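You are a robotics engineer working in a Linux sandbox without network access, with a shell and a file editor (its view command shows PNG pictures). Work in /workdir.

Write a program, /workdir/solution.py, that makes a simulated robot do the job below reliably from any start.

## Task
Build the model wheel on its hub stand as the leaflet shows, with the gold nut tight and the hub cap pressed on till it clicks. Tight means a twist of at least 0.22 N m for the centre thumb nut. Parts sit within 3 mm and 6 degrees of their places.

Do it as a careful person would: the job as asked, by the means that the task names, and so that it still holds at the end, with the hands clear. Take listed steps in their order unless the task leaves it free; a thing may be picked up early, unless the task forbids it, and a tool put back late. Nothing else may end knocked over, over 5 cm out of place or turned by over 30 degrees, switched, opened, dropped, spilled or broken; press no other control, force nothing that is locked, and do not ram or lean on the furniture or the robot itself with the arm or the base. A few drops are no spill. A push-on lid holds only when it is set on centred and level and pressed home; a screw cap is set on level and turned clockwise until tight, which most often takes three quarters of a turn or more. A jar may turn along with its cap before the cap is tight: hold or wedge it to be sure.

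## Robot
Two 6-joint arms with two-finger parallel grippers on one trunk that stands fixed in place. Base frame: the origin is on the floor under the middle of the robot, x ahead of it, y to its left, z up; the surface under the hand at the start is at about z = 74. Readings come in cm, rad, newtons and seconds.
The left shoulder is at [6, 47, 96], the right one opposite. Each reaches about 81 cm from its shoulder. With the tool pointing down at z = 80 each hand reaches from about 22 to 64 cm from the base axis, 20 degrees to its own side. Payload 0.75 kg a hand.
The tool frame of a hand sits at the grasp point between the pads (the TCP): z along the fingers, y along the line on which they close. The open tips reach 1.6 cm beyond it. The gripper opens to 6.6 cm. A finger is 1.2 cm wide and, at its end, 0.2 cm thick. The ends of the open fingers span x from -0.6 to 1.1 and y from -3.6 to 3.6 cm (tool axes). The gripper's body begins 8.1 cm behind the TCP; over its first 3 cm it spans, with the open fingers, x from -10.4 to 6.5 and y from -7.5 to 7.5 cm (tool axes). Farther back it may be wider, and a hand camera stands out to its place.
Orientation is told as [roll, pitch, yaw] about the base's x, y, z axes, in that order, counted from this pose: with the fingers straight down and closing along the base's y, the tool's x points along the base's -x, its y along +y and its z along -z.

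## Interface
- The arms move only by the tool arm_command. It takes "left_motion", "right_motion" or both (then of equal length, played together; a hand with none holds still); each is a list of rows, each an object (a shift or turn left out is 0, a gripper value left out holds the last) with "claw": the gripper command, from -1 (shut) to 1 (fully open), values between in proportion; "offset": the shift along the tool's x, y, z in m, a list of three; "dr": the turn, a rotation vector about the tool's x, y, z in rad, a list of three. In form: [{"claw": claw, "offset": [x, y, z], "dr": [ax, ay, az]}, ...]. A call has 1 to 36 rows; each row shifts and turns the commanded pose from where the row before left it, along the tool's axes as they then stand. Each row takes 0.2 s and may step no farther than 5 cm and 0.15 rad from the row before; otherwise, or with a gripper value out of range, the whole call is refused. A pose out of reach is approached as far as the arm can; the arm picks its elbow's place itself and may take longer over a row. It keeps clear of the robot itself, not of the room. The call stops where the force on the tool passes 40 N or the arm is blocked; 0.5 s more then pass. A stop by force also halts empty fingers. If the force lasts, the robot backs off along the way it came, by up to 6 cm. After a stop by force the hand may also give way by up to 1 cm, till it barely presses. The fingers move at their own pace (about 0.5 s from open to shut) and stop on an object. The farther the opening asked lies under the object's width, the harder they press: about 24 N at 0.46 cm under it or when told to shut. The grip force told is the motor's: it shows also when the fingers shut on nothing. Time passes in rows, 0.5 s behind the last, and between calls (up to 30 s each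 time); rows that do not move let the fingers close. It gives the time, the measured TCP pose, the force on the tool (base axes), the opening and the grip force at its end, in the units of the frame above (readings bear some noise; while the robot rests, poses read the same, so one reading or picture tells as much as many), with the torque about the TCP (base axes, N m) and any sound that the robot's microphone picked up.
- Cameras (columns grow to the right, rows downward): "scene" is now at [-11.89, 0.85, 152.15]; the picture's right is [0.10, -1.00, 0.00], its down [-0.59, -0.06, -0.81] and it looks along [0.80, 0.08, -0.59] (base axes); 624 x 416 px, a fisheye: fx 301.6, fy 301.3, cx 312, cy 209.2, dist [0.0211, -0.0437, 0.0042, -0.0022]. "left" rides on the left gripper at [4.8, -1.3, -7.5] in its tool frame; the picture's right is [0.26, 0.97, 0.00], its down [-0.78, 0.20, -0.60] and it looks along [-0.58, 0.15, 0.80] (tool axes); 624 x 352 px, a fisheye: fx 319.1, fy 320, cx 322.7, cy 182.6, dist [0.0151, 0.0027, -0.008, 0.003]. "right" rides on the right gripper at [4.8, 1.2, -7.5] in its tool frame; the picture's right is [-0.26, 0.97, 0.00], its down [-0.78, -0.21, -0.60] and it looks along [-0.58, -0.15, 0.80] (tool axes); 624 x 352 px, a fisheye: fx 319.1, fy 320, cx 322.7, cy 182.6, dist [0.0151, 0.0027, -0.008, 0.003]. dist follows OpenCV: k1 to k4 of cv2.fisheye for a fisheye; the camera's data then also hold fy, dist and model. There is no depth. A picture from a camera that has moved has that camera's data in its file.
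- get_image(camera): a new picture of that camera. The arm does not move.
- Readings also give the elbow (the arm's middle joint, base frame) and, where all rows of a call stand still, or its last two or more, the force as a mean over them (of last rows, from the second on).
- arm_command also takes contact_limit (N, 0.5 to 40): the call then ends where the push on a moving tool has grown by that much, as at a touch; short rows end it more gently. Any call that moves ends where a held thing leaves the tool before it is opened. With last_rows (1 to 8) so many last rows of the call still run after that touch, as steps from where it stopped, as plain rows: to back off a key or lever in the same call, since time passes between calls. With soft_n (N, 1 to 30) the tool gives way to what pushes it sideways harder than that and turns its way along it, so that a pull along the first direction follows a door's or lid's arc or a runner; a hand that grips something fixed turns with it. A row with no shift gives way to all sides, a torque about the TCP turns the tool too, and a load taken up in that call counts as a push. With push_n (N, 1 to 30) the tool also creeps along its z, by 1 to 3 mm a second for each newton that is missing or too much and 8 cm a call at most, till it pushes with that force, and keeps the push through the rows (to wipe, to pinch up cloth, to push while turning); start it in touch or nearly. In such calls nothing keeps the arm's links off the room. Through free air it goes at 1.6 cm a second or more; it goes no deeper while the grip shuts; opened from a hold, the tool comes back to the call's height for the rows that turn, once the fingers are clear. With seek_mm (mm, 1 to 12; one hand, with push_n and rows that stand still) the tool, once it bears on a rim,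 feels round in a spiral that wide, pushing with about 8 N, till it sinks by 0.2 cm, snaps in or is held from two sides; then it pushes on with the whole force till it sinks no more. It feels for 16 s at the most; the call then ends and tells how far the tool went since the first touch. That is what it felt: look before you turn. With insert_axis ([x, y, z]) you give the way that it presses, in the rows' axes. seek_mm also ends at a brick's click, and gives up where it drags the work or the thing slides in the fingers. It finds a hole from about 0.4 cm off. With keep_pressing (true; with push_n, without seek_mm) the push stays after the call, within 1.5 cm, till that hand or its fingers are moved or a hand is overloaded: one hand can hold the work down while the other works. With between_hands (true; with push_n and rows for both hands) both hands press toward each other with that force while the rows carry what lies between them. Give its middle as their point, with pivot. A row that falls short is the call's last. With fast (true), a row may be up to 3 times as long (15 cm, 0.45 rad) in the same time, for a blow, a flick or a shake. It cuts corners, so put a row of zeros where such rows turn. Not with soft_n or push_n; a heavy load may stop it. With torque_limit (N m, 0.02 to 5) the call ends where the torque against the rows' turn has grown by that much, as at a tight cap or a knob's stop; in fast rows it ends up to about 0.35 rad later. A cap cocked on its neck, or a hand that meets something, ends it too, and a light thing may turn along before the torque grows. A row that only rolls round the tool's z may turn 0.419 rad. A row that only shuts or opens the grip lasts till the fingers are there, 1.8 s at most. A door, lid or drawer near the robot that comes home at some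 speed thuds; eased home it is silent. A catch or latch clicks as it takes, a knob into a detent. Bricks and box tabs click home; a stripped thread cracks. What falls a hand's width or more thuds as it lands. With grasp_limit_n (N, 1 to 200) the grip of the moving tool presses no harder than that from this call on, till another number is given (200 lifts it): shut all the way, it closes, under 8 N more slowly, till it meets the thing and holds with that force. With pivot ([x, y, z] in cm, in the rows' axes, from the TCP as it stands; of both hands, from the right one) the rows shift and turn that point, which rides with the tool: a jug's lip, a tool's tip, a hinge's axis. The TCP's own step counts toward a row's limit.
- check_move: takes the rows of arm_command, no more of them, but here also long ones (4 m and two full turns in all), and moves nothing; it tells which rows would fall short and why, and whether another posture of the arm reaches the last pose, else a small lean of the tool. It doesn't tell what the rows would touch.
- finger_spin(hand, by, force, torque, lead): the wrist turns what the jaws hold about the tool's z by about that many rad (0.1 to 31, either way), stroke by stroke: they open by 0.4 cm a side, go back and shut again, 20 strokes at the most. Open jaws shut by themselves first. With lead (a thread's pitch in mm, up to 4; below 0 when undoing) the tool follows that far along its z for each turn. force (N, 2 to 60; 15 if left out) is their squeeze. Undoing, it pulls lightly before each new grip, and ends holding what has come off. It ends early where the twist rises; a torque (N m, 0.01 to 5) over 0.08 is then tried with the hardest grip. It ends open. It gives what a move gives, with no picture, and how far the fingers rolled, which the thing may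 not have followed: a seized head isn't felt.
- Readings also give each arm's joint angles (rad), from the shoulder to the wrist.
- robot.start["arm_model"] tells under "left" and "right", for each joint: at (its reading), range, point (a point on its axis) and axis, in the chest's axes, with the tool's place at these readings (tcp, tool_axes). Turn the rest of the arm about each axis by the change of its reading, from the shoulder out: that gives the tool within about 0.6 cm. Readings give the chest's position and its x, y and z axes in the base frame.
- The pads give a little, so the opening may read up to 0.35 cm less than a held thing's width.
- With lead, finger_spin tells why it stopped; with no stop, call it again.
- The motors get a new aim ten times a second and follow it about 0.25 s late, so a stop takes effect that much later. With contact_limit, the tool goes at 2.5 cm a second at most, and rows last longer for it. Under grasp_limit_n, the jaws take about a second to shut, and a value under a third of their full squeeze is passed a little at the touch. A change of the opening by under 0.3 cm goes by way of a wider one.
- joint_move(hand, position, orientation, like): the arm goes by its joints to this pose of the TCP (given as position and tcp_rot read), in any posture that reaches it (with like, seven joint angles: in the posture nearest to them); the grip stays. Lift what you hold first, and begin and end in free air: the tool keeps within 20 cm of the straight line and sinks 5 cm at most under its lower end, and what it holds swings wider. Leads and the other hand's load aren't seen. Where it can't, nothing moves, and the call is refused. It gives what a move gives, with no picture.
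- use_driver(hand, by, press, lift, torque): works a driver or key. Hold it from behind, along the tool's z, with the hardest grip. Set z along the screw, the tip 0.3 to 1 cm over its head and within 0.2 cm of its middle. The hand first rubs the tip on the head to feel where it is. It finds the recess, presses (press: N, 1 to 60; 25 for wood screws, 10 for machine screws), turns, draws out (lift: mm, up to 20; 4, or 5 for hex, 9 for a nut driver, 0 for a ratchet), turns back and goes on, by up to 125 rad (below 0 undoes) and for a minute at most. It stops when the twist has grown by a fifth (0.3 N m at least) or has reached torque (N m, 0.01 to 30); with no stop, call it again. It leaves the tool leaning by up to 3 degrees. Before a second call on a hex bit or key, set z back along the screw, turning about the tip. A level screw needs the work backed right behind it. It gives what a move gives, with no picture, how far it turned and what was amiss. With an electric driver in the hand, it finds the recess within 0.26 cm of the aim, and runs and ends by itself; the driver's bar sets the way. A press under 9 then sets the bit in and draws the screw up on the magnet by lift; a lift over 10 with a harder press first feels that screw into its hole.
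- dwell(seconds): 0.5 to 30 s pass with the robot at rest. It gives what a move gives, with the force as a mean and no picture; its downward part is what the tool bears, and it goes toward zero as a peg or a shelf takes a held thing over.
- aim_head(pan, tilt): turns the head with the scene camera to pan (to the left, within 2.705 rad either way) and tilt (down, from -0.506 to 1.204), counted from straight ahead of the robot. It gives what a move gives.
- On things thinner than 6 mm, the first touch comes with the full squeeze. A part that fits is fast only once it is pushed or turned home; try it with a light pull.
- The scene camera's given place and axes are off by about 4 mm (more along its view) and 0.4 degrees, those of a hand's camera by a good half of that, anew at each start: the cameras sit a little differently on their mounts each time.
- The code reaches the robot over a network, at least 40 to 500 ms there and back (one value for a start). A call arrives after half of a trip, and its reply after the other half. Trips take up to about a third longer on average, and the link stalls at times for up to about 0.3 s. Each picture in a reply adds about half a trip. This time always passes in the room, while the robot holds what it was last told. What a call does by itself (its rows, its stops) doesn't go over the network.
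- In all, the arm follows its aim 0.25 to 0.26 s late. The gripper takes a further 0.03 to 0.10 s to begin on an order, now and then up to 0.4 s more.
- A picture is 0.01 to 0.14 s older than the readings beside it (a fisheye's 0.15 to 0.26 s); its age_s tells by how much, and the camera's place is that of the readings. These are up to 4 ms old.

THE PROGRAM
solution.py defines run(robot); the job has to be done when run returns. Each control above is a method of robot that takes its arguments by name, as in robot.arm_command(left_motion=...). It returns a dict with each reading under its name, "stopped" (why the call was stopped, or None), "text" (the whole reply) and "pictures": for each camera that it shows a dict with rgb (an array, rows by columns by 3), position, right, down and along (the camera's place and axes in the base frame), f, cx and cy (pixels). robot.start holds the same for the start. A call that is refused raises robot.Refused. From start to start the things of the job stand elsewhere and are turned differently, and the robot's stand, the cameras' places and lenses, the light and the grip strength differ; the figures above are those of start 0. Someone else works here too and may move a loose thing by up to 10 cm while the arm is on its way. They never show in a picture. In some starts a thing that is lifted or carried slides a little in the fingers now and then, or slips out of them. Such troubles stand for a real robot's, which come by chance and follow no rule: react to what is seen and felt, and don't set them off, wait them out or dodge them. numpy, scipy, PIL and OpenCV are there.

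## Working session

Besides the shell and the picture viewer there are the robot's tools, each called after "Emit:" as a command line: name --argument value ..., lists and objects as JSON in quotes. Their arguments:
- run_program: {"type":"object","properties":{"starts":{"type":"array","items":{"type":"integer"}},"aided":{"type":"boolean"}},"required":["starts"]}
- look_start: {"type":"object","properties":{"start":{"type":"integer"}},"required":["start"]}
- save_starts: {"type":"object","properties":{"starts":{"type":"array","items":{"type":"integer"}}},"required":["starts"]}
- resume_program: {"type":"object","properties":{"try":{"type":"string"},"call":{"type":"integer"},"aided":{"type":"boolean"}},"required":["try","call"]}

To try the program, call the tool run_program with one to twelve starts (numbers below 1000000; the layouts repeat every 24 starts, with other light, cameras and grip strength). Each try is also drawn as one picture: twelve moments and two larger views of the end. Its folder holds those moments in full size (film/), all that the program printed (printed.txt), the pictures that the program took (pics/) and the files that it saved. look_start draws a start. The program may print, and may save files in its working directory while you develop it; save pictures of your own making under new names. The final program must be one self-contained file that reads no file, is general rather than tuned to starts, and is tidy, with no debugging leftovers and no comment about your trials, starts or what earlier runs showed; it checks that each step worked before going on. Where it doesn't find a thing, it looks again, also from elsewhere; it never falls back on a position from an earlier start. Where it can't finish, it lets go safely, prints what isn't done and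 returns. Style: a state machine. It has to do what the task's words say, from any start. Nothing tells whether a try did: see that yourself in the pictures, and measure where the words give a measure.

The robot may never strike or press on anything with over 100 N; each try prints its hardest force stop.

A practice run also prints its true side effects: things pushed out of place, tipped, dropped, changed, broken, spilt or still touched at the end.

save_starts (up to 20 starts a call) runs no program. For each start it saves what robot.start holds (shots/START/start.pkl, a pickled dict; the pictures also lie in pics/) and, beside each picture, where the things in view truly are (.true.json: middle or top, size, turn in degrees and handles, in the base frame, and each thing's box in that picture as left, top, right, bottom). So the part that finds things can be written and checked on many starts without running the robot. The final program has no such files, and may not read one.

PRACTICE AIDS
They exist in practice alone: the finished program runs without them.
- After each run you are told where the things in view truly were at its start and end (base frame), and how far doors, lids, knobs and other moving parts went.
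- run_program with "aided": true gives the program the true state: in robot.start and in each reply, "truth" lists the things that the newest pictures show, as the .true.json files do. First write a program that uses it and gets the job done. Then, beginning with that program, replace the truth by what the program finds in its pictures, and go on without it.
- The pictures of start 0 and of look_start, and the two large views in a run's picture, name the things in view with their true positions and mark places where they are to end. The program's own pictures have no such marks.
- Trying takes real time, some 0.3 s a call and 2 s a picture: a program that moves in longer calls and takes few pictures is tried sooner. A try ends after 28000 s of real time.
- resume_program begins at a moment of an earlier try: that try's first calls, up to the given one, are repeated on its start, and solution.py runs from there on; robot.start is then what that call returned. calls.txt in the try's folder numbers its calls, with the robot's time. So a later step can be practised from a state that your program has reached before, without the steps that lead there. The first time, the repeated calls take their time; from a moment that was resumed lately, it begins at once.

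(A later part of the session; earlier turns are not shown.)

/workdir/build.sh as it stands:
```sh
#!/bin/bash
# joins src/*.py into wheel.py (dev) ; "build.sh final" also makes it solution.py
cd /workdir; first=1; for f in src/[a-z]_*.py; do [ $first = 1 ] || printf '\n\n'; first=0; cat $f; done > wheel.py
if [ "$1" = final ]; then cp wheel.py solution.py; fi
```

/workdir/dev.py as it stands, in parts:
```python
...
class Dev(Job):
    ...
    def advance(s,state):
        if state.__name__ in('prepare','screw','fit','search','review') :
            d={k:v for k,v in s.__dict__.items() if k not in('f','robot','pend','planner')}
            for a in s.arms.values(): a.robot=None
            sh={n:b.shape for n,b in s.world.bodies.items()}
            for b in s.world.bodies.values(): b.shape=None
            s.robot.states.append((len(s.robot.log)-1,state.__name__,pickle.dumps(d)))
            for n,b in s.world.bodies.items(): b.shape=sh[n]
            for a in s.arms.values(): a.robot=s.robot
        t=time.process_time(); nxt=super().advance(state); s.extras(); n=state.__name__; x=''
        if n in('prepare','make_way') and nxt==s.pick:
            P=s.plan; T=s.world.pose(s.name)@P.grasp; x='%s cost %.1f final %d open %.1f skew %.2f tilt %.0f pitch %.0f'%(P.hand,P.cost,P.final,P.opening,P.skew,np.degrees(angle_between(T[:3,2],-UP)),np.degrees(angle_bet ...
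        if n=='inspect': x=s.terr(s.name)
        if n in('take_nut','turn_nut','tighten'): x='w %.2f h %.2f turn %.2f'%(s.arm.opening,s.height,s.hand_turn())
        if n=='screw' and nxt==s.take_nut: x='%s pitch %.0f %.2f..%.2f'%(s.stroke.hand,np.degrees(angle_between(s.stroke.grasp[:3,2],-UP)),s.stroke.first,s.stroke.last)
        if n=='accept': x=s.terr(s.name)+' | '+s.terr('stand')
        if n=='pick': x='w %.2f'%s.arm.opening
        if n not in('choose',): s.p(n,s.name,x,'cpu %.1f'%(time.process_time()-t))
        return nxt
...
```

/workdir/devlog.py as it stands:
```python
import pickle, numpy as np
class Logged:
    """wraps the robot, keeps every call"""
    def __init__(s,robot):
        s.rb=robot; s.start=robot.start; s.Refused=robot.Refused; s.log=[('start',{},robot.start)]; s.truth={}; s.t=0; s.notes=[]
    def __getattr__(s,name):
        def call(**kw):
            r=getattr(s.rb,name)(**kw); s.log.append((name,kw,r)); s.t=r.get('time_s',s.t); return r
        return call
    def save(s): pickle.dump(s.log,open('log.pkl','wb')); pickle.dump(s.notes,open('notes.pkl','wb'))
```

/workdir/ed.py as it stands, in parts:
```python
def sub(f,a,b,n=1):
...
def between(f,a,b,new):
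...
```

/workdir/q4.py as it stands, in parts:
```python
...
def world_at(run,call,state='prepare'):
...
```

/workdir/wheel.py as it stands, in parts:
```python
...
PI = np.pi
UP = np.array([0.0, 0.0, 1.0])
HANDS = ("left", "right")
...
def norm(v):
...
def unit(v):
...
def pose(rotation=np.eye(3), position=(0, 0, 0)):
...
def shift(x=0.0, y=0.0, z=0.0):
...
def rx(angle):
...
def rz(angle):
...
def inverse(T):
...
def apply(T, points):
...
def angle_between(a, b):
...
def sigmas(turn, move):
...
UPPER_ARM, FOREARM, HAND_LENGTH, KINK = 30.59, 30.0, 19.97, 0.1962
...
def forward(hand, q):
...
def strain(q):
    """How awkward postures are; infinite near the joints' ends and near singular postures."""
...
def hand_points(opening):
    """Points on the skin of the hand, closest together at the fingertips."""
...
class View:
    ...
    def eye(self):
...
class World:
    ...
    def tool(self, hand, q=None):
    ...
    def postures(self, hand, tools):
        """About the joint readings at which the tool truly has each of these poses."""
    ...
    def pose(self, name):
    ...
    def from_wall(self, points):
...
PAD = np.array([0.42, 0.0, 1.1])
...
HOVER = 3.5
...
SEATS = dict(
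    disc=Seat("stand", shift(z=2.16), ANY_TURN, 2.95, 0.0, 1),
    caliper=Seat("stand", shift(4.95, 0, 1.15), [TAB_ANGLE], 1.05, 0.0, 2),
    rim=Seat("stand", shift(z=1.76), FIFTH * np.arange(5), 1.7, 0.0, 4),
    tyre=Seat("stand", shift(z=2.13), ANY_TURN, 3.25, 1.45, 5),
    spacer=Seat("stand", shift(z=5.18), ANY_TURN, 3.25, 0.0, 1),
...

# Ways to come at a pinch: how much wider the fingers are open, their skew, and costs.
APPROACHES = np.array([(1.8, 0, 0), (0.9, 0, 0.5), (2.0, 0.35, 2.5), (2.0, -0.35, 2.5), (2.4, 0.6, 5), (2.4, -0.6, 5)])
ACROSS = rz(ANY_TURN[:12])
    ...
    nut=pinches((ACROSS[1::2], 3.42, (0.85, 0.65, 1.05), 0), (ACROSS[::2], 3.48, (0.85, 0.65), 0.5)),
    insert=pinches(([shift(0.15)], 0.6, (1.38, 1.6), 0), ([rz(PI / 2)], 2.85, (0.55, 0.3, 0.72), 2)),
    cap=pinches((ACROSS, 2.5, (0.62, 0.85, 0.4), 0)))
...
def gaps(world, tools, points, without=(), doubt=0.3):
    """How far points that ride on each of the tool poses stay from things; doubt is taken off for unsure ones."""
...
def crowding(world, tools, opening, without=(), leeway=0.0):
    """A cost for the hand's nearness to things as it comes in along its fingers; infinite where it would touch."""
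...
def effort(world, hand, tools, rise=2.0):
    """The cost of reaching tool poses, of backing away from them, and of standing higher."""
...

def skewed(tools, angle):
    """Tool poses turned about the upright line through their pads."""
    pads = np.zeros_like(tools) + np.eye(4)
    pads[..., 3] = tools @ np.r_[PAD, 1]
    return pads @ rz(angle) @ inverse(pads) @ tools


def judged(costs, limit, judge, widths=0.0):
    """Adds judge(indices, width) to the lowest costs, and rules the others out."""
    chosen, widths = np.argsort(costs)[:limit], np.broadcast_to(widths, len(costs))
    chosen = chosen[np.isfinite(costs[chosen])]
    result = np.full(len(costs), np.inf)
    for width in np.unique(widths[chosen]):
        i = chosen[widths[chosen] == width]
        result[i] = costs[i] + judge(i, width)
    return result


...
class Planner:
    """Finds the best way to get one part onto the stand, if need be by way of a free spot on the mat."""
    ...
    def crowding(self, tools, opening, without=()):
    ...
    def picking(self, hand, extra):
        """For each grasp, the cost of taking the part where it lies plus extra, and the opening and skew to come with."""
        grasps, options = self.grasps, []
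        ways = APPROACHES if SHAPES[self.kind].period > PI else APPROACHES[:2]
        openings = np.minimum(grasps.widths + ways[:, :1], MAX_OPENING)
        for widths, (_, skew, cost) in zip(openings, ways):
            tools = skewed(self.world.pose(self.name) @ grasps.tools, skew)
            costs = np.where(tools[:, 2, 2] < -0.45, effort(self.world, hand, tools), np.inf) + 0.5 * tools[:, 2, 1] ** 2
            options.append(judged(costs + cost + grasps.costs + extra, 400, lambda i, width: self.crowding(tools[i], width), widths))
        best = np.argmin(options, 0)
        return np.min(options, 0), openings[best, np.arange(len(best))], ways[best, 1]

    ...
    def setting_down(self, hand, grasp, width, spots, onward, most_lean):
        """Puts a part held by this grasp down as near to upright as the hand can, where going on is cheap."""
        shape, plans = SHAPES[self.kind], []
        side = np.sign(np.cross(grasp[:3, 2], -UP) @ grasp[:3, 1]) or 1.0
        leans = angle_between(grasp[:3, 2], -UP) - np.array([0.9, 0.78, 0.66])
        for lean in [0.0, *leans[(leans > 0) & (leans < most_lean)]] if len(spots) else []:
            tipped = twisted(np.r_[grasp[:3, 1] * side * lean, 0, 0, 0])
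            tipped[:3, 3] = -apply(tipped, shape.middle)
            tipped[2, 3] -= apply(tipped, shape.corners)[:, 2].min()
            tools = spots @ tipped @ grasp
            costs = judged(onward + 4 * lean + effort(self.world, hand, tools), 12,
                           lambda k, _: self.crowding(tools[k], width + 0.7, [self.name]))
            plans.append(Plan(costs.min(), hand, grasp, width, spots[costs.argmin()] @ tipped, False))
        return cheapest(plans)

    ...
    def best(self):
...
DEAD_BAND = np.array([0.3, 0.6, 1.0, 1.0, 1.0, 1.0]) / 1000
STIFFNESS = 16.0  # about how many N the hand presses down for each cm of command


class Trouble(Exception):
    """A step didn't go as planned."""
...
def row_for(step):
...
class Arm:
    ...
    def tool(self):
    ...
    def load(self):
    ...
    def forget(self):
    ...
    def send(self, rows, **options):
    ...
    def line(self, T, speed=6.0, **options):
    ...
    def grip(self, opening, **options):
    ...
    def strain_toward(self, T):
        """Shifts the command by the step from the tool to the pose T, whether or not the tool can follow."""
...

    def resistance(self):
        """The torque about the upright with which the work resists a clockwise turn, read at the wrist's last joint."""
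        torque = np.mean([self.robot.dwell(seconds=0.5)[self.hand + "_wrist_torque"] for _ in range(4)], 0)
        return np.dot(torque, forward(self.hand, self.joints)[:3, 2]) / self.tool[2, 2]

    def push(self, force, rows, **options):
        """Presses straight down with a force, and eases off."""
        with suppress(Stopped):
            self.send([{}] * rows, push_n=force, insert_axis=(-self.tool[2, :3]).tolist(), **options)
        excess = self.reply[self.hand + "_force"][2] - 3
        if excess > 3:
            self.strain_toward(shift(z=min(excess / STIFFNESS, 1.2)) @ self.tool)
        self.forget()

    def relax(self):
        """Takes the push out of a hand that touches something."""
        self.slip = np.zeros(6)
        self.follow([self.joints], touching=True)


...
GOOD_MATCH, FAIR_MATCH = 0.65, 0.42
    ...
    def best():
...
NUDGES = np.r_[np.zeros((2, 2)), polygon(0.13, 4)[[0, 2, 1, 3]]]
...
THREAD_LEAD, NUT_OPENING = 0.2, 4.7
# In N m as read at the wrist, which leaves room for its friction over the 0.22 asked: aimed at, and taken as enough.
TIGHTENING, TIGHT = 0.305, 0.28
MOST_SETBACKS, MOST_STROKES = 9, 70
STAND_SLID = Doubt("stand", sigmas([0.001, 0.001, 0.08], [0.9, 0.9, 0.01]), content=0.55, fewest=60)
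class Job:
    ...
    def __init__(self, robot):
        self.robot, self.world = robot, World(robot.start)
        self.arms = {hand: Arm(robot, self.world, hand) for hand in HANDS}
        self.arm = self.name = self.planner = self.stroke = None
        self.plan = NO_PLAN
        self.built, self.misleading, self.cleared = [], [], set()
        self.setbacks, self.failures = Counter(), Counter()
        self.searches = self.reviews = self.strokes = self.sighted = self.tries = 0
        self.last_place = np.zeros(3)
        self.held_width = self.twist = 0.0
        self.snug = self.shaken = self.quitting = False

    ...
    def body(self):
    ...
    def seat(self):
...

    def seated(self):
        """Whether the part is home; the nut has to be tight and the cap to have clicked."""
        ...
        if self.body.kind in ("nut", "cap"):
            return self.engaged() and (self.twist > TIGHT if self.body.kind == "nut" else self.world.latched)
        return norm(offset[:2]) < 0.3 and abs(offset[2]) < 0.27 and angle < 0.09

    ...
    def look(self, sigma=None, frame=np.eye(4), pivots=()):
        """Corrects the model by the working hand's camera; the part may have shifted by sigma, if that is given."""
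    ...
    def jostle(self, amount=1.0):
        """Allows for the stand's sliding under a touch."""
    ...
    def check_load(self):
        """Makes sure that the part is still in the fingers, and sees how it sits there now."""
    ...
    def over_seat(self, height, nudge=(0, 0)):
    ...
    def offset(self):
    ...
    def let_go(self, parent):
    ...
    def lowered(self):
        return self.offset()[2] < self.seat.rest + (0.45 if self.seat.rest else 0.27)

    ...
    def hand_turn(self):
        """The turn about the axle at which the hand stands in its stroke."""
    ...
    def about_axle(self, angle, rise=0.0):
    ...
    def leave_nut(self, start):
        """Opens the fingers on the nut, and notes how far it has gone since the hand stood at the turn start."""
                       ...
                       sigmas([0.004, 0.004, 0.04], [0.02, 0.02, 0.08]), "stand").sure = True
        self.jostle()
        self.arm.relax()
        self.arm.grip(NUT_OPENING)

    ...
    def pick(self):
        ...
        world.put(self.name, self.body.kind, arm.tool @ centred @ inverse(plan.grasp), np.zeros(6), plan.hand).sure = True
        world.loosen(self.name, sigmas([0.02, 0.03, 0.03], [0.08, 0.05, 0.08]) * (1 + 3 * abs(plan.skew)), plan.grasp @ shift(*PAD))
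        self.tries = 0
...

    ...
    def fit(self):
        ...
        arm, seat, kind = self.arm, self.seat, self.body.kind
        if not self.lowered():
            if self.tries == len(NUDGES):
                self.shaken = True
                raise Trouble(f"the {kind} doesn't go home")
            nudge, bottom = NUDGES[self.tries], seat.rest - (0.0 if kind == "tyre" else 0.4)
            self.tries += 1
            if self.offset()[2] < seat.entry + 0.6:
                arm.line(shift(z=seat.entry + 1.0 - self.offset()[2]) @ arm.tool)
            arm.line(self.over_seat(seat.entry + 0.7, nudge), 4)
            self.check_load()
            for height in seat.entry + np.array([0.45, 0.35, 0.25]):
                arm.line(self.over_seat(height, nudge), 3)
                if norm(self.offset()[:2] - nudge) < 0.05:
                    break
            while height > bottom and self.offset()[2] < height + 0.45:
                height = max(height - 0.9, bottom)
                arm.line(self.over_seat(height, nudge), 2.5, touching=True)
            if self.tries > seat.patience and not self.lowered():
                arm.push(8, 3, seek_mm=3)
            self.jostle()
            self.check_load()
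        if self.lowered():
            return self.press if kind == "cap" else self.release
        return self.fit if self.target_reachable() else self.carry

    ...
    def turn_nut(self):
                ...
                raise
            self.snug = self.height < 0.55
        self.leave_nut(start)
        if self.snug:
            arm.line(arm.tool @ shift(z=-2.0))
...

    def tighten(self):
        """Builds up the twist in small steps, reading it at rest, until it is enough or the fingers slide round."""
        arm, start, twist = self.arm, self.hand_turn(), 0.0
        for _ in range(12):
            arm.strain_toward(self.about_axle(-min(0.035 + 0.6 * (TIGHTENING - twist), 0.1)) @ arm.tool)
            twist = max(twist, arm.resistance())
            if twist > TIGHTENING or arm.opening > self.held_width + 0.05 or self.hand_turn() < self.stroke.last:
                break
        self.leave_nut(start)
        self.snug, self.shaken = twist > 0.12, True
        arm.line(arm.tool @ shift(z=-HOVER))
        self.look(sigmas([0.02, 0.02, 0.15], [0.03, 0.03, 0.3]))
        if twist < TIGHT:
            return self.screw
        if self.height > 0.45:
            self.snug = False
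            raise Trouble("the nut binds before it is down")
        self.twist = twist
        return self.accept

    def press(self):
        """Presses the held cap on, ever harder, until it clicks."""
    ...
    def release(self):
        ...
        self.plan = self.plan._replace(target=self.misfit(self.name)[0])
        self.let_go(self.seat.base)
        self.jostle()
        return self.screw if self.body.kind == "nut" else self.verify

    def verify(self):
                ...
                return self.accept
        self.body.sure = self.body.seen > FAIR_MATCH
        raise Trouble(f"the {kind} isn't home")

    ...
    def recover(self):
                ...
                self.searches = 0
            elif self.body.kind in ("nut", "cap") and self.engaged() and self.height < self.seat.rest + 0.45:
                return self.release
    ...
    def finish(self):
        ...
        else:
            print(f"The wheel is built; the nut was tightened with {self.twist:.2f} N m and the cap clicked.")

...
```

```bash
cd /workdir && cat ed.py && cat > /tmp/p1.py <<'E'
import sys; sys.path.insert(0,'/workdir')
from ed import *
# tightening by the reading at the end of each step
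sub(G,'''# In N m as read at the wrist, which leaves room for its friction over the 0.22 asked: aimed at, and taken as enough.
TIGHTENING, TIGHT = 0.305, 0.28
''','''# In N m: the twist asked for, the room left for errors in one reading of it, and the twist aimed at.
TIGHT, TWIST_MARGIN, TIGHTENING = 0.22, 0.14, 0.44
''')
sub(G,'''        self.built, self.misleading, self.cleared = [], [], set()''','''        self.built, self.misleading, self.twists, self.cleared = [], [], [], set()''')
sub(G,'''        self.held_width = self.twist = 0.0''','''        self.held_width = 0.0''')
sub(G,'''    def seated(self):''','''    def tight(self):
        """Whether the nut has borne enough twist: once with the whole margin, or several times with a share of it."""
        return any(twist > TIGHT + TWIST_MARGIN / times for times, twist in enumerate(sorted(self.twists, reverse=True), 1))

    def seated(self):''')
sub(G,'''(self.twist > TIGHT if self.body.kind''','''(self.tight() if self.body.kind''')
sub(G,'''        self.jostle()
        self.arm.relax()
        self.arm.grip(NUT_OPENING)''','''        self.jostle()
        self.arm.grip(NUT_OPENING)''')
sub(G,'''            self.snug = self.height < 0.55
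        self.leave_nut(start)''','''            self.snug = self.height < 0.55
        arm.relax()
        self.leave_nut(start)''')
between(G,'''    def tighten(self):''','''    def press(self):''','''    def tighten(self):
        """Builds up the twist in small steps, reading it after each, until it is enough or the fingers slide round."""
        arm, start, twist = self.arm, self.hand_turn(), 0.0
        for _ in range(16):
            arm.strain_toward(self.about_axle(-0.055) @ arm.tool)
            twist = max(twist, arm.resistance())
            if twist > TIGHTENING or arm.opening > self.held_width + 0.05 or self.hand_turn() < self.stroke.last:
                break
        self.leave_nut(start)
        self.snug, self.shaken = twist > 0.12 or arm.opening > self.held_width + 0.05, True
        arm.line(arm.tool @ shift(z=-HOVER))
        self.look(sigmas([0.02, 0.02, 0.15], [0.03, 0.03, 0.3]))
        if self.height > 0.45 and twist > TIGHT:
            self.snug = False
            raise Trouble("the nut binds before it is down")
        self.twists.append(twist)
        return self.accept if self.tight() else self.screw

''')
sub(G,'''        self.snug, self.shaken = twist > 0.12 or arm.opening > self.held_width + 0.05, True
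''','''        self.snug, self.shaken = twist > 0.12, True
''')
sub(G,"{self.twist:.2f} N m","{max(self.twists):.2f} N m")
between(E,'''    def resistance(self):''','''    def relax(self):''','''    def resistance(self):
        """The torque about the upright with which the work resists a clockwise turn, read at the wrist's last joint."""
        return np.dot(self.reply[self.hand + "_wrist_torque"], forward(self.hand, self.joints)[:3, 2]) / self.tool[2, 2]

    def push(self, force, rows, **options):
        """Presses straight down with a force, and ends in a stop at a touch, which takes the push out of the command."""
        down = -self.tool[2, :3]
        with suppress(Stopped):
            self.send([{}] * rows, push_n=force, insert_axis=down.tolist(), **options)
            self.send([row_for(shift(*0.2 * down))] * 3, contact_limit=0.5)
        self.forget()

''')
sub(E,'''STIFFNESS = 16.0  # about how many N the hand presses down for each cm of command
''','')
# fit: always a whole try
sub(G,'''self.seat.rest + (0.45 if self.seat.rest else 0.27)''','''self.seat.rest + 0.45''')
between(G,'''        if not self.lowered():
            if self.tries == len(NUDGES):''','''        if self.lowered():
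            return self.press''','''        if self.tries == len(NUDGES):
            self.shaken = True
            raise Trouble(f"the {kind} doesn't go home")
        nudge, bottom = NUDGES[self.tries], seat.rest - (0.0 if kind == "tyre" else 0.4)
        self.tries += 1
        if self.offset()[2] < seat.entry + 0.6:
            arm.line(shift(z=seat.entry + 1.0 - self.offset()[2]) @ arm.tool)
        arm.line(self.over_seat(seat.entry + 0.7, nudge), 4)
        self.check_load()
        for height in seat.entry + np.array([0.45, 0.35, 0.25]):
            arm.line(self.over_seat(height, nudge), 3)
            if norm(self.offset()[:2] - nudge) < 0.05:
                break
        while height > bottom and self.offset()[2] < height + 0.45:
            height = max(height - 0.9, bottom)
            arm.line(self.over_seat(height, nudge), 2.5, touching=True)
        seeking = self.tries > seat.patience and not self.lowered()
        if seeking:
            arm.push(8, 3, seek_mm=3)
        self.jostle(3 if seeking else 1)
        self.check_load()
''')
sub(G,'''        self.let_go(self.seat.base)
        self.jostle()
        return self.screw''','''        self.let_go(self.seat.base)
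        self.jostle(max(1, 3 * self.tries - 3))
        return self.screw''')
sub(G,'''        self.body.sure = self.body.seen > FAIR_MATCH
        raise Trouble(f"the {kind} isn't home")''','''        self.body.sure, self.shaken = self.body.seen > FAIR_MATCH, True
        raise Trouble(f"the {kind} isn't home")''')
# plate pinch for an overturned insert
sub(D,'''([rz(PI / 2)], 2.85, (0.55, 0.3, 0.72), 2)),''','''([rz(PI / 2)], 2.85, (0.55, 0.3, 0.72), 2),
                   ([shift(0.4, y, 0.41) @ rx(PI / 2) for y in (-1.7, 1.7)], 0.82, (0.0,), 2)),''')
sub(D,'''        side = np.sign(np.cross(grasp[:3, 2], -UP) @ grasp[:3, 1]) or 1.0
''','''        axis = unit(np.cross(grasp[:3, 2], -UP) + 0.02 * grasp[:3, 1])
''')
sub(D,'''np.r_[grasp[:3, 1] * side * lean, 0, 0, 0]''','''np.r_[axis * lean, 0, 0, 0]''')
E
python /tmp/p1.py && ./build.sh && cat > q8.py <<'E'
from q4 import *
for call in (658,666,674):
    d,w,n=world_at('014_start59',call)
    for lee in (0,0.15):
        P=Planner(w,n,SEATS['insert'].turns,lee); p=P.best(); print(call,lee,p.cost,p.hand,p.width,p.opening,p.skew,[int(np.isfinite(P.picking(h,0)[0]).sum()) for h in HANDS])
        if np.isfinite(p.cost):
            t=w.pose(n)@p.grasp; print('  pad',apply(p.grasp,PAD),'z in part',p.grasp[:3,2],'tool z',t[:3,2],'y',t[:3,1],'target',p.target[:3,3],np.degrees(angle_between(p.target[:3,2],UP)),(p.target@p.grasp)[:3,2]); break
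E
python q8.py
```

```text
def sub(f,a,b,n=1):
    s=open(f).read(); assert s.count(a)==n,(f,a,s.count(a)); open(f,'w').write(s.replace(a,b))
def between(f,a,b,new):
    s=open(f).read(); i=s.index(a); j=s.index(b,i); open(f,'w').write(s[:i]+new+s[j:])
A,B,C,D,E,F,G=['src/'+n+'.py' for n in('a_base','b_vision','c_world','d_plan','e_arm','f_find','g_job')]
658 0 13.968448088099933 right 0.82 2.82 -0.35 [0, 6]
  pad [0.4  1.7  0.41] z in part [-0.97 -0.26  0.  ] tool z [ 0.24  0.6  -0.76] y [ 0.   -0.79 -0.62] target [ 40.41 -19.71  76.4 ] 38.42581235021564 [-0.56  0.55 -0.62]
666 0 14.159800215003967 right 0.82 2.82 -0.35 [0, 1]
  pad [0.4  1.7  0.41] z in part [-0.97 -0.26  0.  ] tool z [ 0.26  0.6  -0.76] y [ 0.02 -0.79 -0.62] target [ 40.41 -19.72  76.4 ] 38.42581235021564 [-0.56  0.55 -0.62]
674 0 inf left 0.6 2.4 0.0 [0, 0]
674 0.15 14.363348395285184 right 0.82 2.82 -0.35 [0, 3]
  pad [0.4  1.7  0.41] z in part [-0.97 -0.26  0.  ] tool z [ 0.27  0.61 -0.75] y [ 0.02 -0.78 -0.63] target [ 40.42 -19.72  76.4 ] 38.42581235021564 [-0.56  0.55 -0.62]
```

```bash
cd /workdir && cat > q9.py <<'E'
from q4 import *
for call in (658,674):
    d,w,n=world_at('014_start59',call); T=w.pose(n)
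    P=Planner(w,n,SEATS['insert'].turns,0); G=P.grasps; tools=T@G.tools; h='right'
    e=effort(w,h,tools)
    for k in np.nonzero((G.widths==0.82)&(tools[:,2,2]<-0.6))[0][::1 if call==658 else 3]:
        pts=hand_points(G.widths[k]+0.9); g=gaps(w,tools[k][None],pts)[0]; j=g.argmin()
        print(apply(G.tools[k],PAD),tools[k][:3,2],'e %.1f c %.1f gap %.2f'%(e[k],crowding(w,tools[k][None],1.72)[0],g[j]),'wall %.1f'%w.from_wall(tools[k][:3,3]-(HAND_LENGTH+HOVER)*tools[k][:3,2]),strain(w.postures(h,tools[k]))) 
E
python q9.py; grep -n "wall\|WALL" src/*.py | cut -c1-160
```

```text
[ 0.4  -1.7   0.41] [-0.62  0.48 -0.62] e inf c inf gap 0.45 wall 8.1 inf
[ 0.4  -1.7   0.41] [-0.51  0.53 -0.68] e inf c inf gap 0.45 wall 7.0 inf
[ 0.4  -1.7   0.41] [-0.4   0.56 -0.72] e inf c inf gap 0.45 wall 6.1 1.2015102522929926
[ 0.4  -1.7   0.41] [-0.28  0.59 -0.76] e inf c inf gap 0.45 wall 5.5 0.39510561729168747
[ 0.4  -1.7   0.41] [-0.15  0.61 -0.78] e inf c inf gap 0.45 wall 5.1 0.2632692370586791
[ 0.4  -1.7   0.41] [-0.02  0.62 -0.79] e inf c inf gap 0.45 wall 5.0 0.23814059319842182
[ 0.4  -1.7   0.41] [ 0.11  0.61 -0.78] e inf c inf gap 0.39 wall 5.2 0.23898761609132502
[ 0.4  -1.7   0.41] [ 0.24  0.6  -0.76] e inf c inf gap 0.31 wall 5.6 0.24527358031461136
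[ 0.4  -1.7   0.41] [ 0.37  0.57 -0.73] e inf c inf gap 0.19 wall 6.2 0.2624600132064216
[ 0.4  -1.7   0.41] [ 0.48  0.54 -0.69] e 0.3 c inf gap -0.01 wall 7.1 0.2999044614137518
[ 0.4  -1.7   0.41] [ 0.59  0.49 -0.63] e inf c inf gap -0.23 wall 8.2 inf
[ 0.4  -1.7   0.41] [ 0.59  0.49 -0.63] e 1.2 c inf gap -0.06 wall 7.9 1.2425389269020715
[ 0.4  -1.7   0.41] [ 0.48  0.54 -0.69] e inf c inf gap 0.13 wall 6.9 0.2377518604788509
[ 0.4  -1.7   0.41] [ 0.37  0.57 -0.73] e inf c inf gap 0.30 wall 6.0 0.15971439385468877
[ 0.4  -1.7   0.41] [ 0.24  0.6  -0.76] e inf c inf gap 0.45 wall 5.4 0.11022370646710274
[ 0.4  -1.7   0.41] [ 0.11  0.61 -0.78] e inf c inf gap 0.45 wall 5.1 0.07928863809069413
[ 0.4  -1.7   0.41] [-0.02  0.62 -0.79] e inf c inf gap 0.45 wall 5.0 0.05954717831805654
[ 0.4  -1.7   0.41] [-0.15  0.61 -0.78] e inf c inf gap 0.45 wall 5.2 0.04657531758852854
[ 0.4  -1.7   0.41] [-0.28  0.59 -0.76] e inf c inf gap 0.45 wall 5.7 0.03789743988614077
[ 0.4  -1.7   0.41] [-0.4   0.56 -0.72] e inf c inf gap 0.45 wall 6.3 inf
[ 0.4  -1.7   0.41] [-0.51  0.53 -0.68] e inf c inf gap 0.45 wall 7.3 inf
[ 0.4  -1.7   0.41] [-0.62  0.48 -0.62] e inf c inf gap 0.45 wall 8.4 inf
[0.4  1.7  0.41] [-0.62  0.48 -0.62] e inf c inf gap -0.06 wall 8.1 inf
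[0.4  1.7  0.41] [-0.51  0.53 -0.68] e inf c inf gap 0.13 wall 7.0 0.5581660671139718
[0.4  1.7  0.41] [-0.4   0.56 -0.72] e inf c inf gap 0.30 wall 6.1 0.3321266790820302
[0.4  1.7  0.41] [-0.28  0.59 -0.76] e inf c inf gap 0.45 wall 5.5 0.24712428053546526
[0.4  1.7  0.41] [-0.15  0.61 -0.78] e inf c inf gap 0.45 wall 5.1 0.22919058409938528
[0.4  1.7  0.41] [-0.02  0.62 -0.79] e inf c inf gap 0.45 wall 5.0 0.22861901362816123
[0.4  1.7  0.41] [ 0.11  0.61 -0.78] e inf c inf gap 0.45 wall 5.2 0.23109867385032867
[0.4  1.7  0.41] [ 0.24  0.6  -0.76] e inf c inf gap 0.45 wall 5.6 0.24001657143663488
[0.4  1.7  0.41] [ 0.37  0.57 -0.73] e inf c inf gap 0.45 wall 6.2 0.26161885089972925
[0.4  1.7  0.41] [ 0.48  0.54 -0.69] e 0.4 c inf gap 0.45 wall 7.1 0.36273100391059077
[0.4  1.7  0.41] [ 0.59  0.49 -0.63] e inf c inf gap 0.45 wall 8.2 inf
[0.4  1.7  0.41] [ 0.59  0.49 -0.63] e inf c inf gap 0.45 wall 7.9 inf
[0.4  1.7  0.41] [ 0.48  0.54 -0.69] e inf c inf gap 0.45 wall 6.8 0.28535203494031
[0.4  1.7  0.41] [ 0.37  0.57 -0.73] e inf c inf gap 0.45 wall 6.0 0.1791958142128281
[0.4  1.7  0.41] [ 0.24  0.6  -0.76] e inf c inf gap 0.45 wall 5.4 0.12298064944192637
[0.4  1.7  0.41] [ 0.11  0.61 -0.78] e inf c inf gap 0.45 wall 5.1 0.0874085692701027
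[0.4  1.7  0.41] [-0.02  0.62 -0.79] e inf c inf gap 0.45 wall 5.0 0.06465060272178402
[0.4  1.7  0.41] [-0.15  0.61 -0.78] e inf c inf gap 0.39 wall 5.2 0.049666642474129885
[0.4  1.7  0.41] [-0.28  0.59 -0.76] e inf c inf gap 0.31 wall 5.6 0.039494867875455836
[0.4  1.7  0.41] [-0.4   0.56 -0.72] e inf c inf gap 0.19 wall 6.3 0.032436278849019805
[0.4  1.7  0.41] [-0.51  0.53 -0.68] e inf c inf gap -0.01 wall 7.2 0.7387395302042903
[0.4  1.7  0.41] [-0.62  0.48 -0.62] e inf c inf gap -0.23 wall 8.4 inf
[ 0.4  -1.7   0.41] [-0.6   0.49 -0.63] e inf c inf gap 0.35 wall 7.8 inf
[ 0.4  -1.7   0.41] [-0.25  0.61 -0.75] e inf c inf gap 0.43 wall 5.1 0.30759532771506365
[ 0.4  -1.7   0.41] [ 0.14  0.63 -0.77] e inf c inf gap 0.39 wall 4.8 0.23792515080467275
[ 0.4  -1.7   0.41] [ 0.51  0.55 -0.66] e inf c inf gap -0.01 wall 6.8 0.3696480393440382
[ 0.4  -1.7   0.41] [ 0.51  0.55 -0.66] e inf c inf gap 0.13 wall 6.6 0.28347008526919076
[ 0.4  -1.7   0.41] [ 0.14  0.63 -0.77] e inf c inf gap 0.45 wall 4.7 0.08840078916949899
[ 0.4  -1.7   0.41] [-0.25  0.61 -0.75] e inf c inf gap 0.43 wall 5.3 0.041165450732186686
[ 0.4  -1.7   0.41] [-0.6   0.49 -0.63] e inf c inf gap 0.34 wall 8.1 inf
[0.4  1.7  0.41] [-0.38  0.58 -0.72] e inf c inf gap 0.30 wall 5.8 0.2660110704360701
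[0.4  1.7  0.41] [ 0.01  0.63 -0.78] e inf c inf gap 0.44 wall 4.6 0.22623301604779503
[0.4  1.7  0.41] [ 0.39  0.59 -0.71] e inf c inf gap 0.32 wall 5.9 0.2679713595925856
[0.4  1.7  0.41] [ 0.62  0.51 -0.6 ] e inf c inf gap 0.28 wall 7.6 inf
[0.4  1.7  0.41] [ 0.27  0.61 -0.75] e inf c inf gap 0.35 wall 5.1 0.13782980678295195
[0.4  1.7  0.41] [-0.12  0.62 -0.77] e inf c inf gap 0.39 wall 4.8 0.05479857768422659
[0.4  1.7  0.41] [-0.49  0.54 -0.68] e inf c inf gap -0.01 wall 6.9 0.5832246293800855
src/a_base.py:22:WALL_Y = -64.0  # the wall along the table's right edge, in the mat's frame
src/c_world.py:269:    def from_wall(self, points):
src/c_world.py:270:        return apply(inverse(self.pose("mat")), points)[..., 1] - WALL_Y if "mat" in self.bodies else np.inf
src/d_plan.py:76:    gap = np.minimum(np.minimum(points[..., 2] - TABLE_Z, from_deck(points) - 1), world.from_wall(points) - 2)
src/d_plan.py:107:    return q, np.where(world.from_wall(tools[..., :3, 3] - HAND_LENGTH * tools[..., :3, 2]) > 7, cost, np.inf)
```

View /workdir/runs/014_start59/film.png

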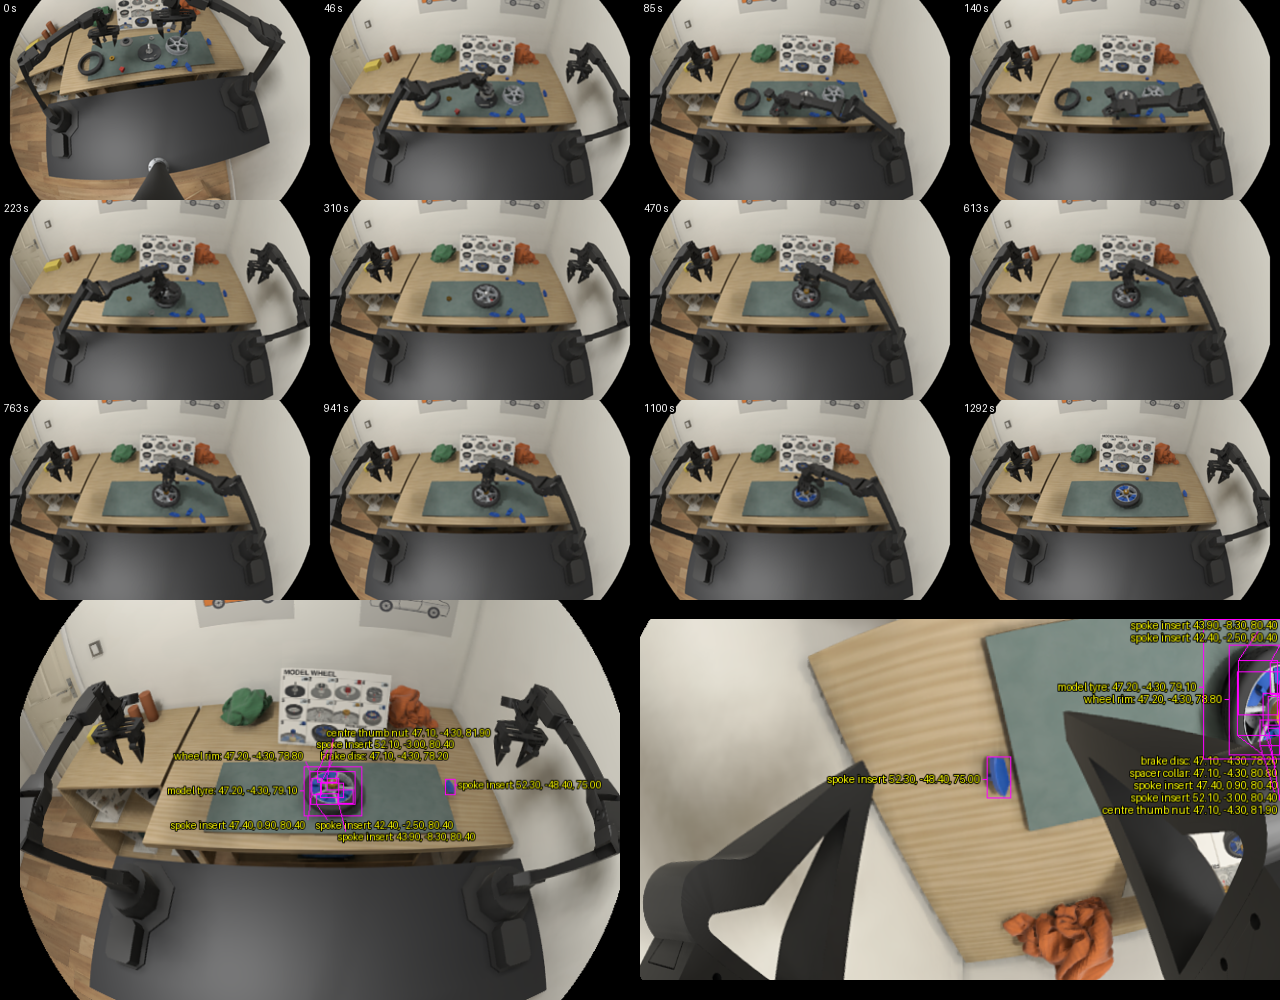

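```bash
cd /workdir && cat > /tmp/p2.py <<'E'
import sys; sys.path.insert(0,'/workdir')
from ed import *
sub(D,'''# Ways to come at a pinch: how much wider the fingers are open, their skew, and costs.
APPROACHES = np.array([(1.8, 0, 0), (0.9, 0, 0.5), (2.0, 0.35, 2.5), (2.0, -0.35, 2.5), (2.4, 0.6, 5), (2.4, -0.6, 5)])''',
'''# Ways to come at a pinch: how much wider the fingers are open, costs, and their skew (about the upright, toward level).
APPROACHES = np.array([(1.8, 0, 0, 0), (0.9, 0.5, 0, 0), (1.8, 1.5, 0, 0.3), (2.0, 2.5, 0.35, 0), (2.0, 2.5, -0.35, 0),
                       (2.4, 5, 0.6, 0), (2.4, 5, -0.6, 0)])''')
between(D,'def skewed(','def judged(','''def skewed(tools, skew):
    """Tool poses turned about their pads: about the upright, and so that the fingers shut more nearly level."""
    turn, levelling = skew
    pads = np.zeros_like(tools) + np.eye(4)
    pads[..., 3] = tools @ np.r_[PAD, 1]
    roll = np.clip(np.arctan2(tools[..., 2, 1], -tools[..., 2, 2]), -levelling, levelling)
    return pads @ rz(turn) @ inverse(pads) @ tools @ shift(*PAD) @ rx(roll) @ shift(*-PAD)


''')
sub(D,'for widths, (_, skew, cost) in zip(openings, ways):','for widths, (_, cost, *skew) in zip(openings, ways):')
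sub(D,'ways[best, 1]','ways[best, 2:]')
sub(G,'abs(plan.skew)','norm(plan.skew)')
sub('dev.py',"skew %.2f tilt","skew %s tilt")
E
python /tmp/p2.py && ./build.sh && python q8.py; grep -n "resistance" dev.py; grep -n "^65[0-9] " runs/014_start59/calls.txt | head -3; python - <<'E'
import pickle
for r in ('014_start59','014_start54','014_start58'):
    print(r,[(c,n) for c,n,_ in pickle.load(open(f'/workdir/runs/{r}/states.pkl','rb')) if c>340 and c<680][:14])
E
```

```text
658 0 12.489093456056152 right 0.82 2.62 [0.  0.3] [0, 32]
  pad [ 0.4  -1.7   0.41] z in part [-0.99  0.13  0.  ] tool z [-0.15  0.61 -0.78] y [-0.    0.79  0.62] target [ 36.48 -16.39  76.26] 38.42581235021566 [ 0.61 -0.49 -0.62]
666 0 12.49092613055706 right 0.82 2.62 [0.  0.3] [0, 32]
  pad [ 0.4  -1.7   0.41] z in part [-0.99  0.13  0.  ] tool z [-0.13  0.61 -0.78] y [-0.02  0.79  0.62] target [ 36.48 -16.4   76.26] 38.42581235021566 [ 0.61 -0.49 -0.62]
674 0 12.497921184971869 right 0.82 2.62 [0.  0.3] [0, 32]
  pad [ 0.4  -1.7   0.41] z in part [-0.99  0.13  0.  ] tool z [-0.12  0.62 -0.77] y [-0.02  0.78  0.63] target [ 36.49 -16.39  76.26] 38.42581235021566 [ 0.61 -0.49 -0.62]
75:    res=Arm.resistance
76:    def resistance(a):
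78:    Arm.resistance=resistance
85:    finally: Arm.resistance=res; wheel.recognise=rec; rb.save(); pickle.dump(rb.states,open('states.pkl','wb'))
650:650 1201.5 s arm_command
651:651 1203.1 s arm_command
652:652 1205.2 s arm_command
014_start59 [(349, 'screw'), (370, 'screw'), (391, 'screw'), (409, 'screw'), (427, 'screw'), (495, 'screw'), (512, 'prepare'), (520, 'fit'), (534, 'prepare'), (542, 'fit'), (550, 'fit'), (557, 'fit'), (574, 'prepare'), (582, 'fit')]
014_start54 [(371, 'screw'), (402, 'screw'), (425, 'screw'), (488, 'screw'), (512, 'screw'), (580, 'screw'), (603, 'screw'), (671, 'screw')]
014_start58 [(344, 'prepare'), (353, 'fit'), (359, 'fit'), (368, 'fit'), (379, 'fit'), (389, 'fit'), (408, 'prepare'), (415, 'fit'), (424, 'fit'), (433, 'fit'), (444, 'fit'), (461, 'prepare'), (468, 'fit'), (473, 'prepare')]
```

```bash
cd /workdir; ls; wc -l src/*.py wheel.py; cat build.sh; cat dev.py
```

```text
__pycache__
b1.py
b2.py
b3.py
b4.py
b4.sh
b4_010_start6.pkl
b4_010_start8.pkl
b5.py
bench
bench.py
build.sh
d1.py
dev.py
devlog.py
dry.py
dry.txt
dv.py
e1.py
e2.py
e3.py
e4.py
ed.py
fingercam.pkl
fit1.pkl
fit2.pkl
fits.pkl
fr.pkl
geo.py
lg.sh
lib.py
mask.pkl
mont.py
o1.txt
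o2.txt
pics
probe.pkl
q1.py
q2.py
q3.py
q4.py
q5.py
q6.py
q7.py
q8.py
q9.py
replay.py
runs
shots
solution.py
src
src_010b
src_012
src_014
st.py
start0
t1.py
t10.py
t11.py
t12.py
t13.py
t2.py
t3.py
t4.py
t5.py
t6.py
t7.py
t8.py
t9.py
u1.py
u10.py
u11.py
u2.py
u3.py
u4.py
u5.py
u6.py
u7.py
u8.py
u9.py
v
vis.py
w1.py
w10.py
w11.py
w2.py
w3.py
w4.py
w5.pkl
w5.py
w6.py
w7.py
w8.py
w9.py
wheel.py
wheel010.py
wheel012.py
wheel014.py
wheel_fallback.py
wheel_new.py
x1.py
x2.py
x3.py
y1.py
y2.py
y3.py
y4.py
z1.py
z2.py
z3.py
z4.py
z5.py
z6.py
z7.py
z8.py
z8.sh
z9.py
   358 src/a_base.py
   243 src/b_vision.py
   270 src/c_world.py
   290 src/d_plan.py
   167 src/e_arm.py
   287 src/f_find.py
   628 src/g_job.py
  2255 wheel.py
  4498 total
#!/bin/bash
# joins src/*.py into wheel.py (dev) ; "build.sh final" also makes it solution.py
cd /workdir; first=1; for f in src/[a-z]_*.py; do [ $first = 1 ] || printf '\n\n'; first=0; cat $f; done > wheel.py
if [ "$1" = final ]; then cp wheel.py solution.py; fi
# dev wrapper: logs everything, compares with truth when aided
from dv import *
from devlog import Logged
import wheel, traceback, builtins
CAP=1500
STD=('left_','right_','time_s','chest','head','left joints','right joints','taken','stops so far')
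class Dev(Job):
    def __init__(s,rb):
        super().__init__(rb); s.truth=[]; s.f=open('dev.txt','w'); s.said=0
    def p(s,*a): print('%d %.0f'%(len(s.robot.log)-1,s.robot.t),*a,file=s.f,flush=True)
    def extras(s):
        for i in range(s.said,len(s.robot.log)):
            for l in s.robot.log[i][2].get('text','').split('\n'):
                if i and l.strip() and not l.startswith(STD): print('   #%d'%i,l[:170],file=s.f,flush=True)
        s.said=len(s.robot.log)
    def terr(s,name):
        w=s.world
        if name not in w.bodies: return ''
        b=w.bodies[name]; m=w.middle(name); T=w.pose(name); out='%s %s seen %.2f shown %d tilt %.0f'%(b.kind,m,b.seen,b.shown,np.degrees(angle_between(T[:3,2],UP)))
        c=[t for t in s.truth if KIND.get(t['name'])==b.kind]
        if c:
            t=min(c,key=lambda t:norm(np.array(t['centre'])-m)); per=b.shape.period
            out+='/%.0f err %s'%(t['tilt'],m-t['centre'])+(' dyaw %.0f'%np.degrees(wrap(np.arctan2(T[1,0],T[0,0])-np.radians(t['yaw']),per)) if per else '')
        return out
    def picture(s,c):
        v=super().picture(c); s.truth=s.robot.log[-1][2].get('truth') or []; s.pend=(len(s.robot.log)-1,c,v); return v
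    def note(s):
        i,c,v=s.pend; w=s.world
        s.robot.notes.append((i,c,v.pose,v.white,b'',w.tool(c) if c in HANDS else None,w.openings.get(c),{n:(b.kind,w.pose(n),b.seen,b.shown) for n,b in w.bodies.items()}))
    def look(s,*a):
        v=super().look(*a); s.note(); s.extras(); x=''
        if s.name in s.world.bodies and s.body.kind in SEATS and s.seat.base in s.world.bodies:
            _,o,an=s.misfit(s.name)
            if norm(o[:2])<1.5: x=' off %s %.0f w %.2f wheel %.2f/%d'%(o,np.degrees(an),s.arm.opening,*s.world.agreement('stand'))
        s.p('    look',s.terr(s.name)+x); return v
    def add_missing(s,v):
        old=set(s.world.bodies); super().add_missing(v); s.note()
        for n in set(s.world.bodies)-old:
            if len(old)>2: s.p('    new',s.terr(n))
    def advance(s,state):
        if state.__name__ in('prepare','screw','fit','search','review') :
            d={k:v for k,v in s.__dict__.items() if k not in('f','robot','pend','planner')}
            for a in s.arms.values(): a.robot=None
            sh={n:b.shape for n,b in s.world.bodies.items()}
            for b in s.world.bodies.values(): b.shape=None
            s.robot.states.append((len(s.robot.log)-1,state.__name__,pickle.dumps(d)))
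            for n,b in s.world.bodies.items(): b.shape=sh[n]
            for a in s.arms.values(): a.robot=s.robot
        t=time.process_time(); nxt=super().advance(state); s.extras(); n=state.__name__; x=''
        if n in('prepare','make_way') and nxt==s.pick:
            P=s.plan; T=s.world.pose(s.name)@P.grasp; x='%s cost %.1f final %d open %.1f skew %s tilt %.0f pitch %.0f'%(P.hand,P.cost,P.final,P.opening,P.skew,np.degrees(angle_between(T[:3,2],-UP)),np.degrees(angle_between(P.grasp[:3,2],-UP)))
        if n=='inspect': x=s.terr(s.name)
        if n in('take_nut','turn_nut','tighten'): x='w %.2f h %.2f turn %.2f'%(s.arm.opening,s.height,s.hand_turn())
        if n=='screw' and nxt==s.take_nut: x='%s pitch %.0f %.2f..%.2f'%(s.stroke.hand,np.degrees(angle_between(s.stroke.grasp[:3,2],-UP)),s.stroke.first,s.stroke.last)
        if n=='accept': x=s.terr(s.name)+' | '+s.terr('stand')
        if n=='pick': x='w %.2f'%s.arm.opening
        if n not in('choose',): s.p(n,s.name,x,'cpu %.1f'%(time.process_time()-t))
        return nxt
def restore(job,run,call):
    st=[x for x in pickle.load(open(f'/workdir/runs/{run}/states.pkl','rb')) if x[0]==call][0]
    job.__dict__.update(pickle.loads(st[2])); job.said=0
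    for a in job.arms.values(): a.robot=job.robot
    for b in job.world.bodies.values(): b.shape=SHAPES[b.kind]
    if st[1] in('fit','screw'): job.planner=Planner(job.world,job.name,job.open_turns())
    return getattr(job,st[1])
def run(robot,resume=None):
    rb=Logged(robot); rb.states=[]
    if resume: rb.start=load(resume[0])[0][2]
    job=Dev(rb)
    wheel.print=lambda *a: (job.p('!!',*a),builtins.print(*a) if a[0].startswith(('Not','The')) else None)
    rec=wheel.recognise
    def recognise(w,views,name):
        x=rec(w,views,name); job.p('    rec',x.kind,'%.2f'%x.score,'flat' if x.flat else 'tilt %.0f'%np.degrees(angle_between(x.pose[:3,2],UP))); return x
    wheel.recognise=recognise
    res=Arm.resistance
    def resistance(a):
        r=res(a); job.p('    twist %.3f turn %.3f w %.2f'%(r,job.hand_turn(),a.opening)); return r
    Arm.resistance=resistance
    try:
        state=restore(job,*resume) if resume else job.search
        while state:
            state=job.advance(state)
            if state and (rb.t>CAP or sum(job.setbacks.values())>14): job.p('!! capped'); print('capped'); break
    except Exception as e: job.p(traceback.format_exc()); print('failed',repr(e))
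    finally: Arm.resistance=res; wheel.recognise=rec; rb.save(); pickle.dump(rb.states,open('states.pkl','wb'))
```

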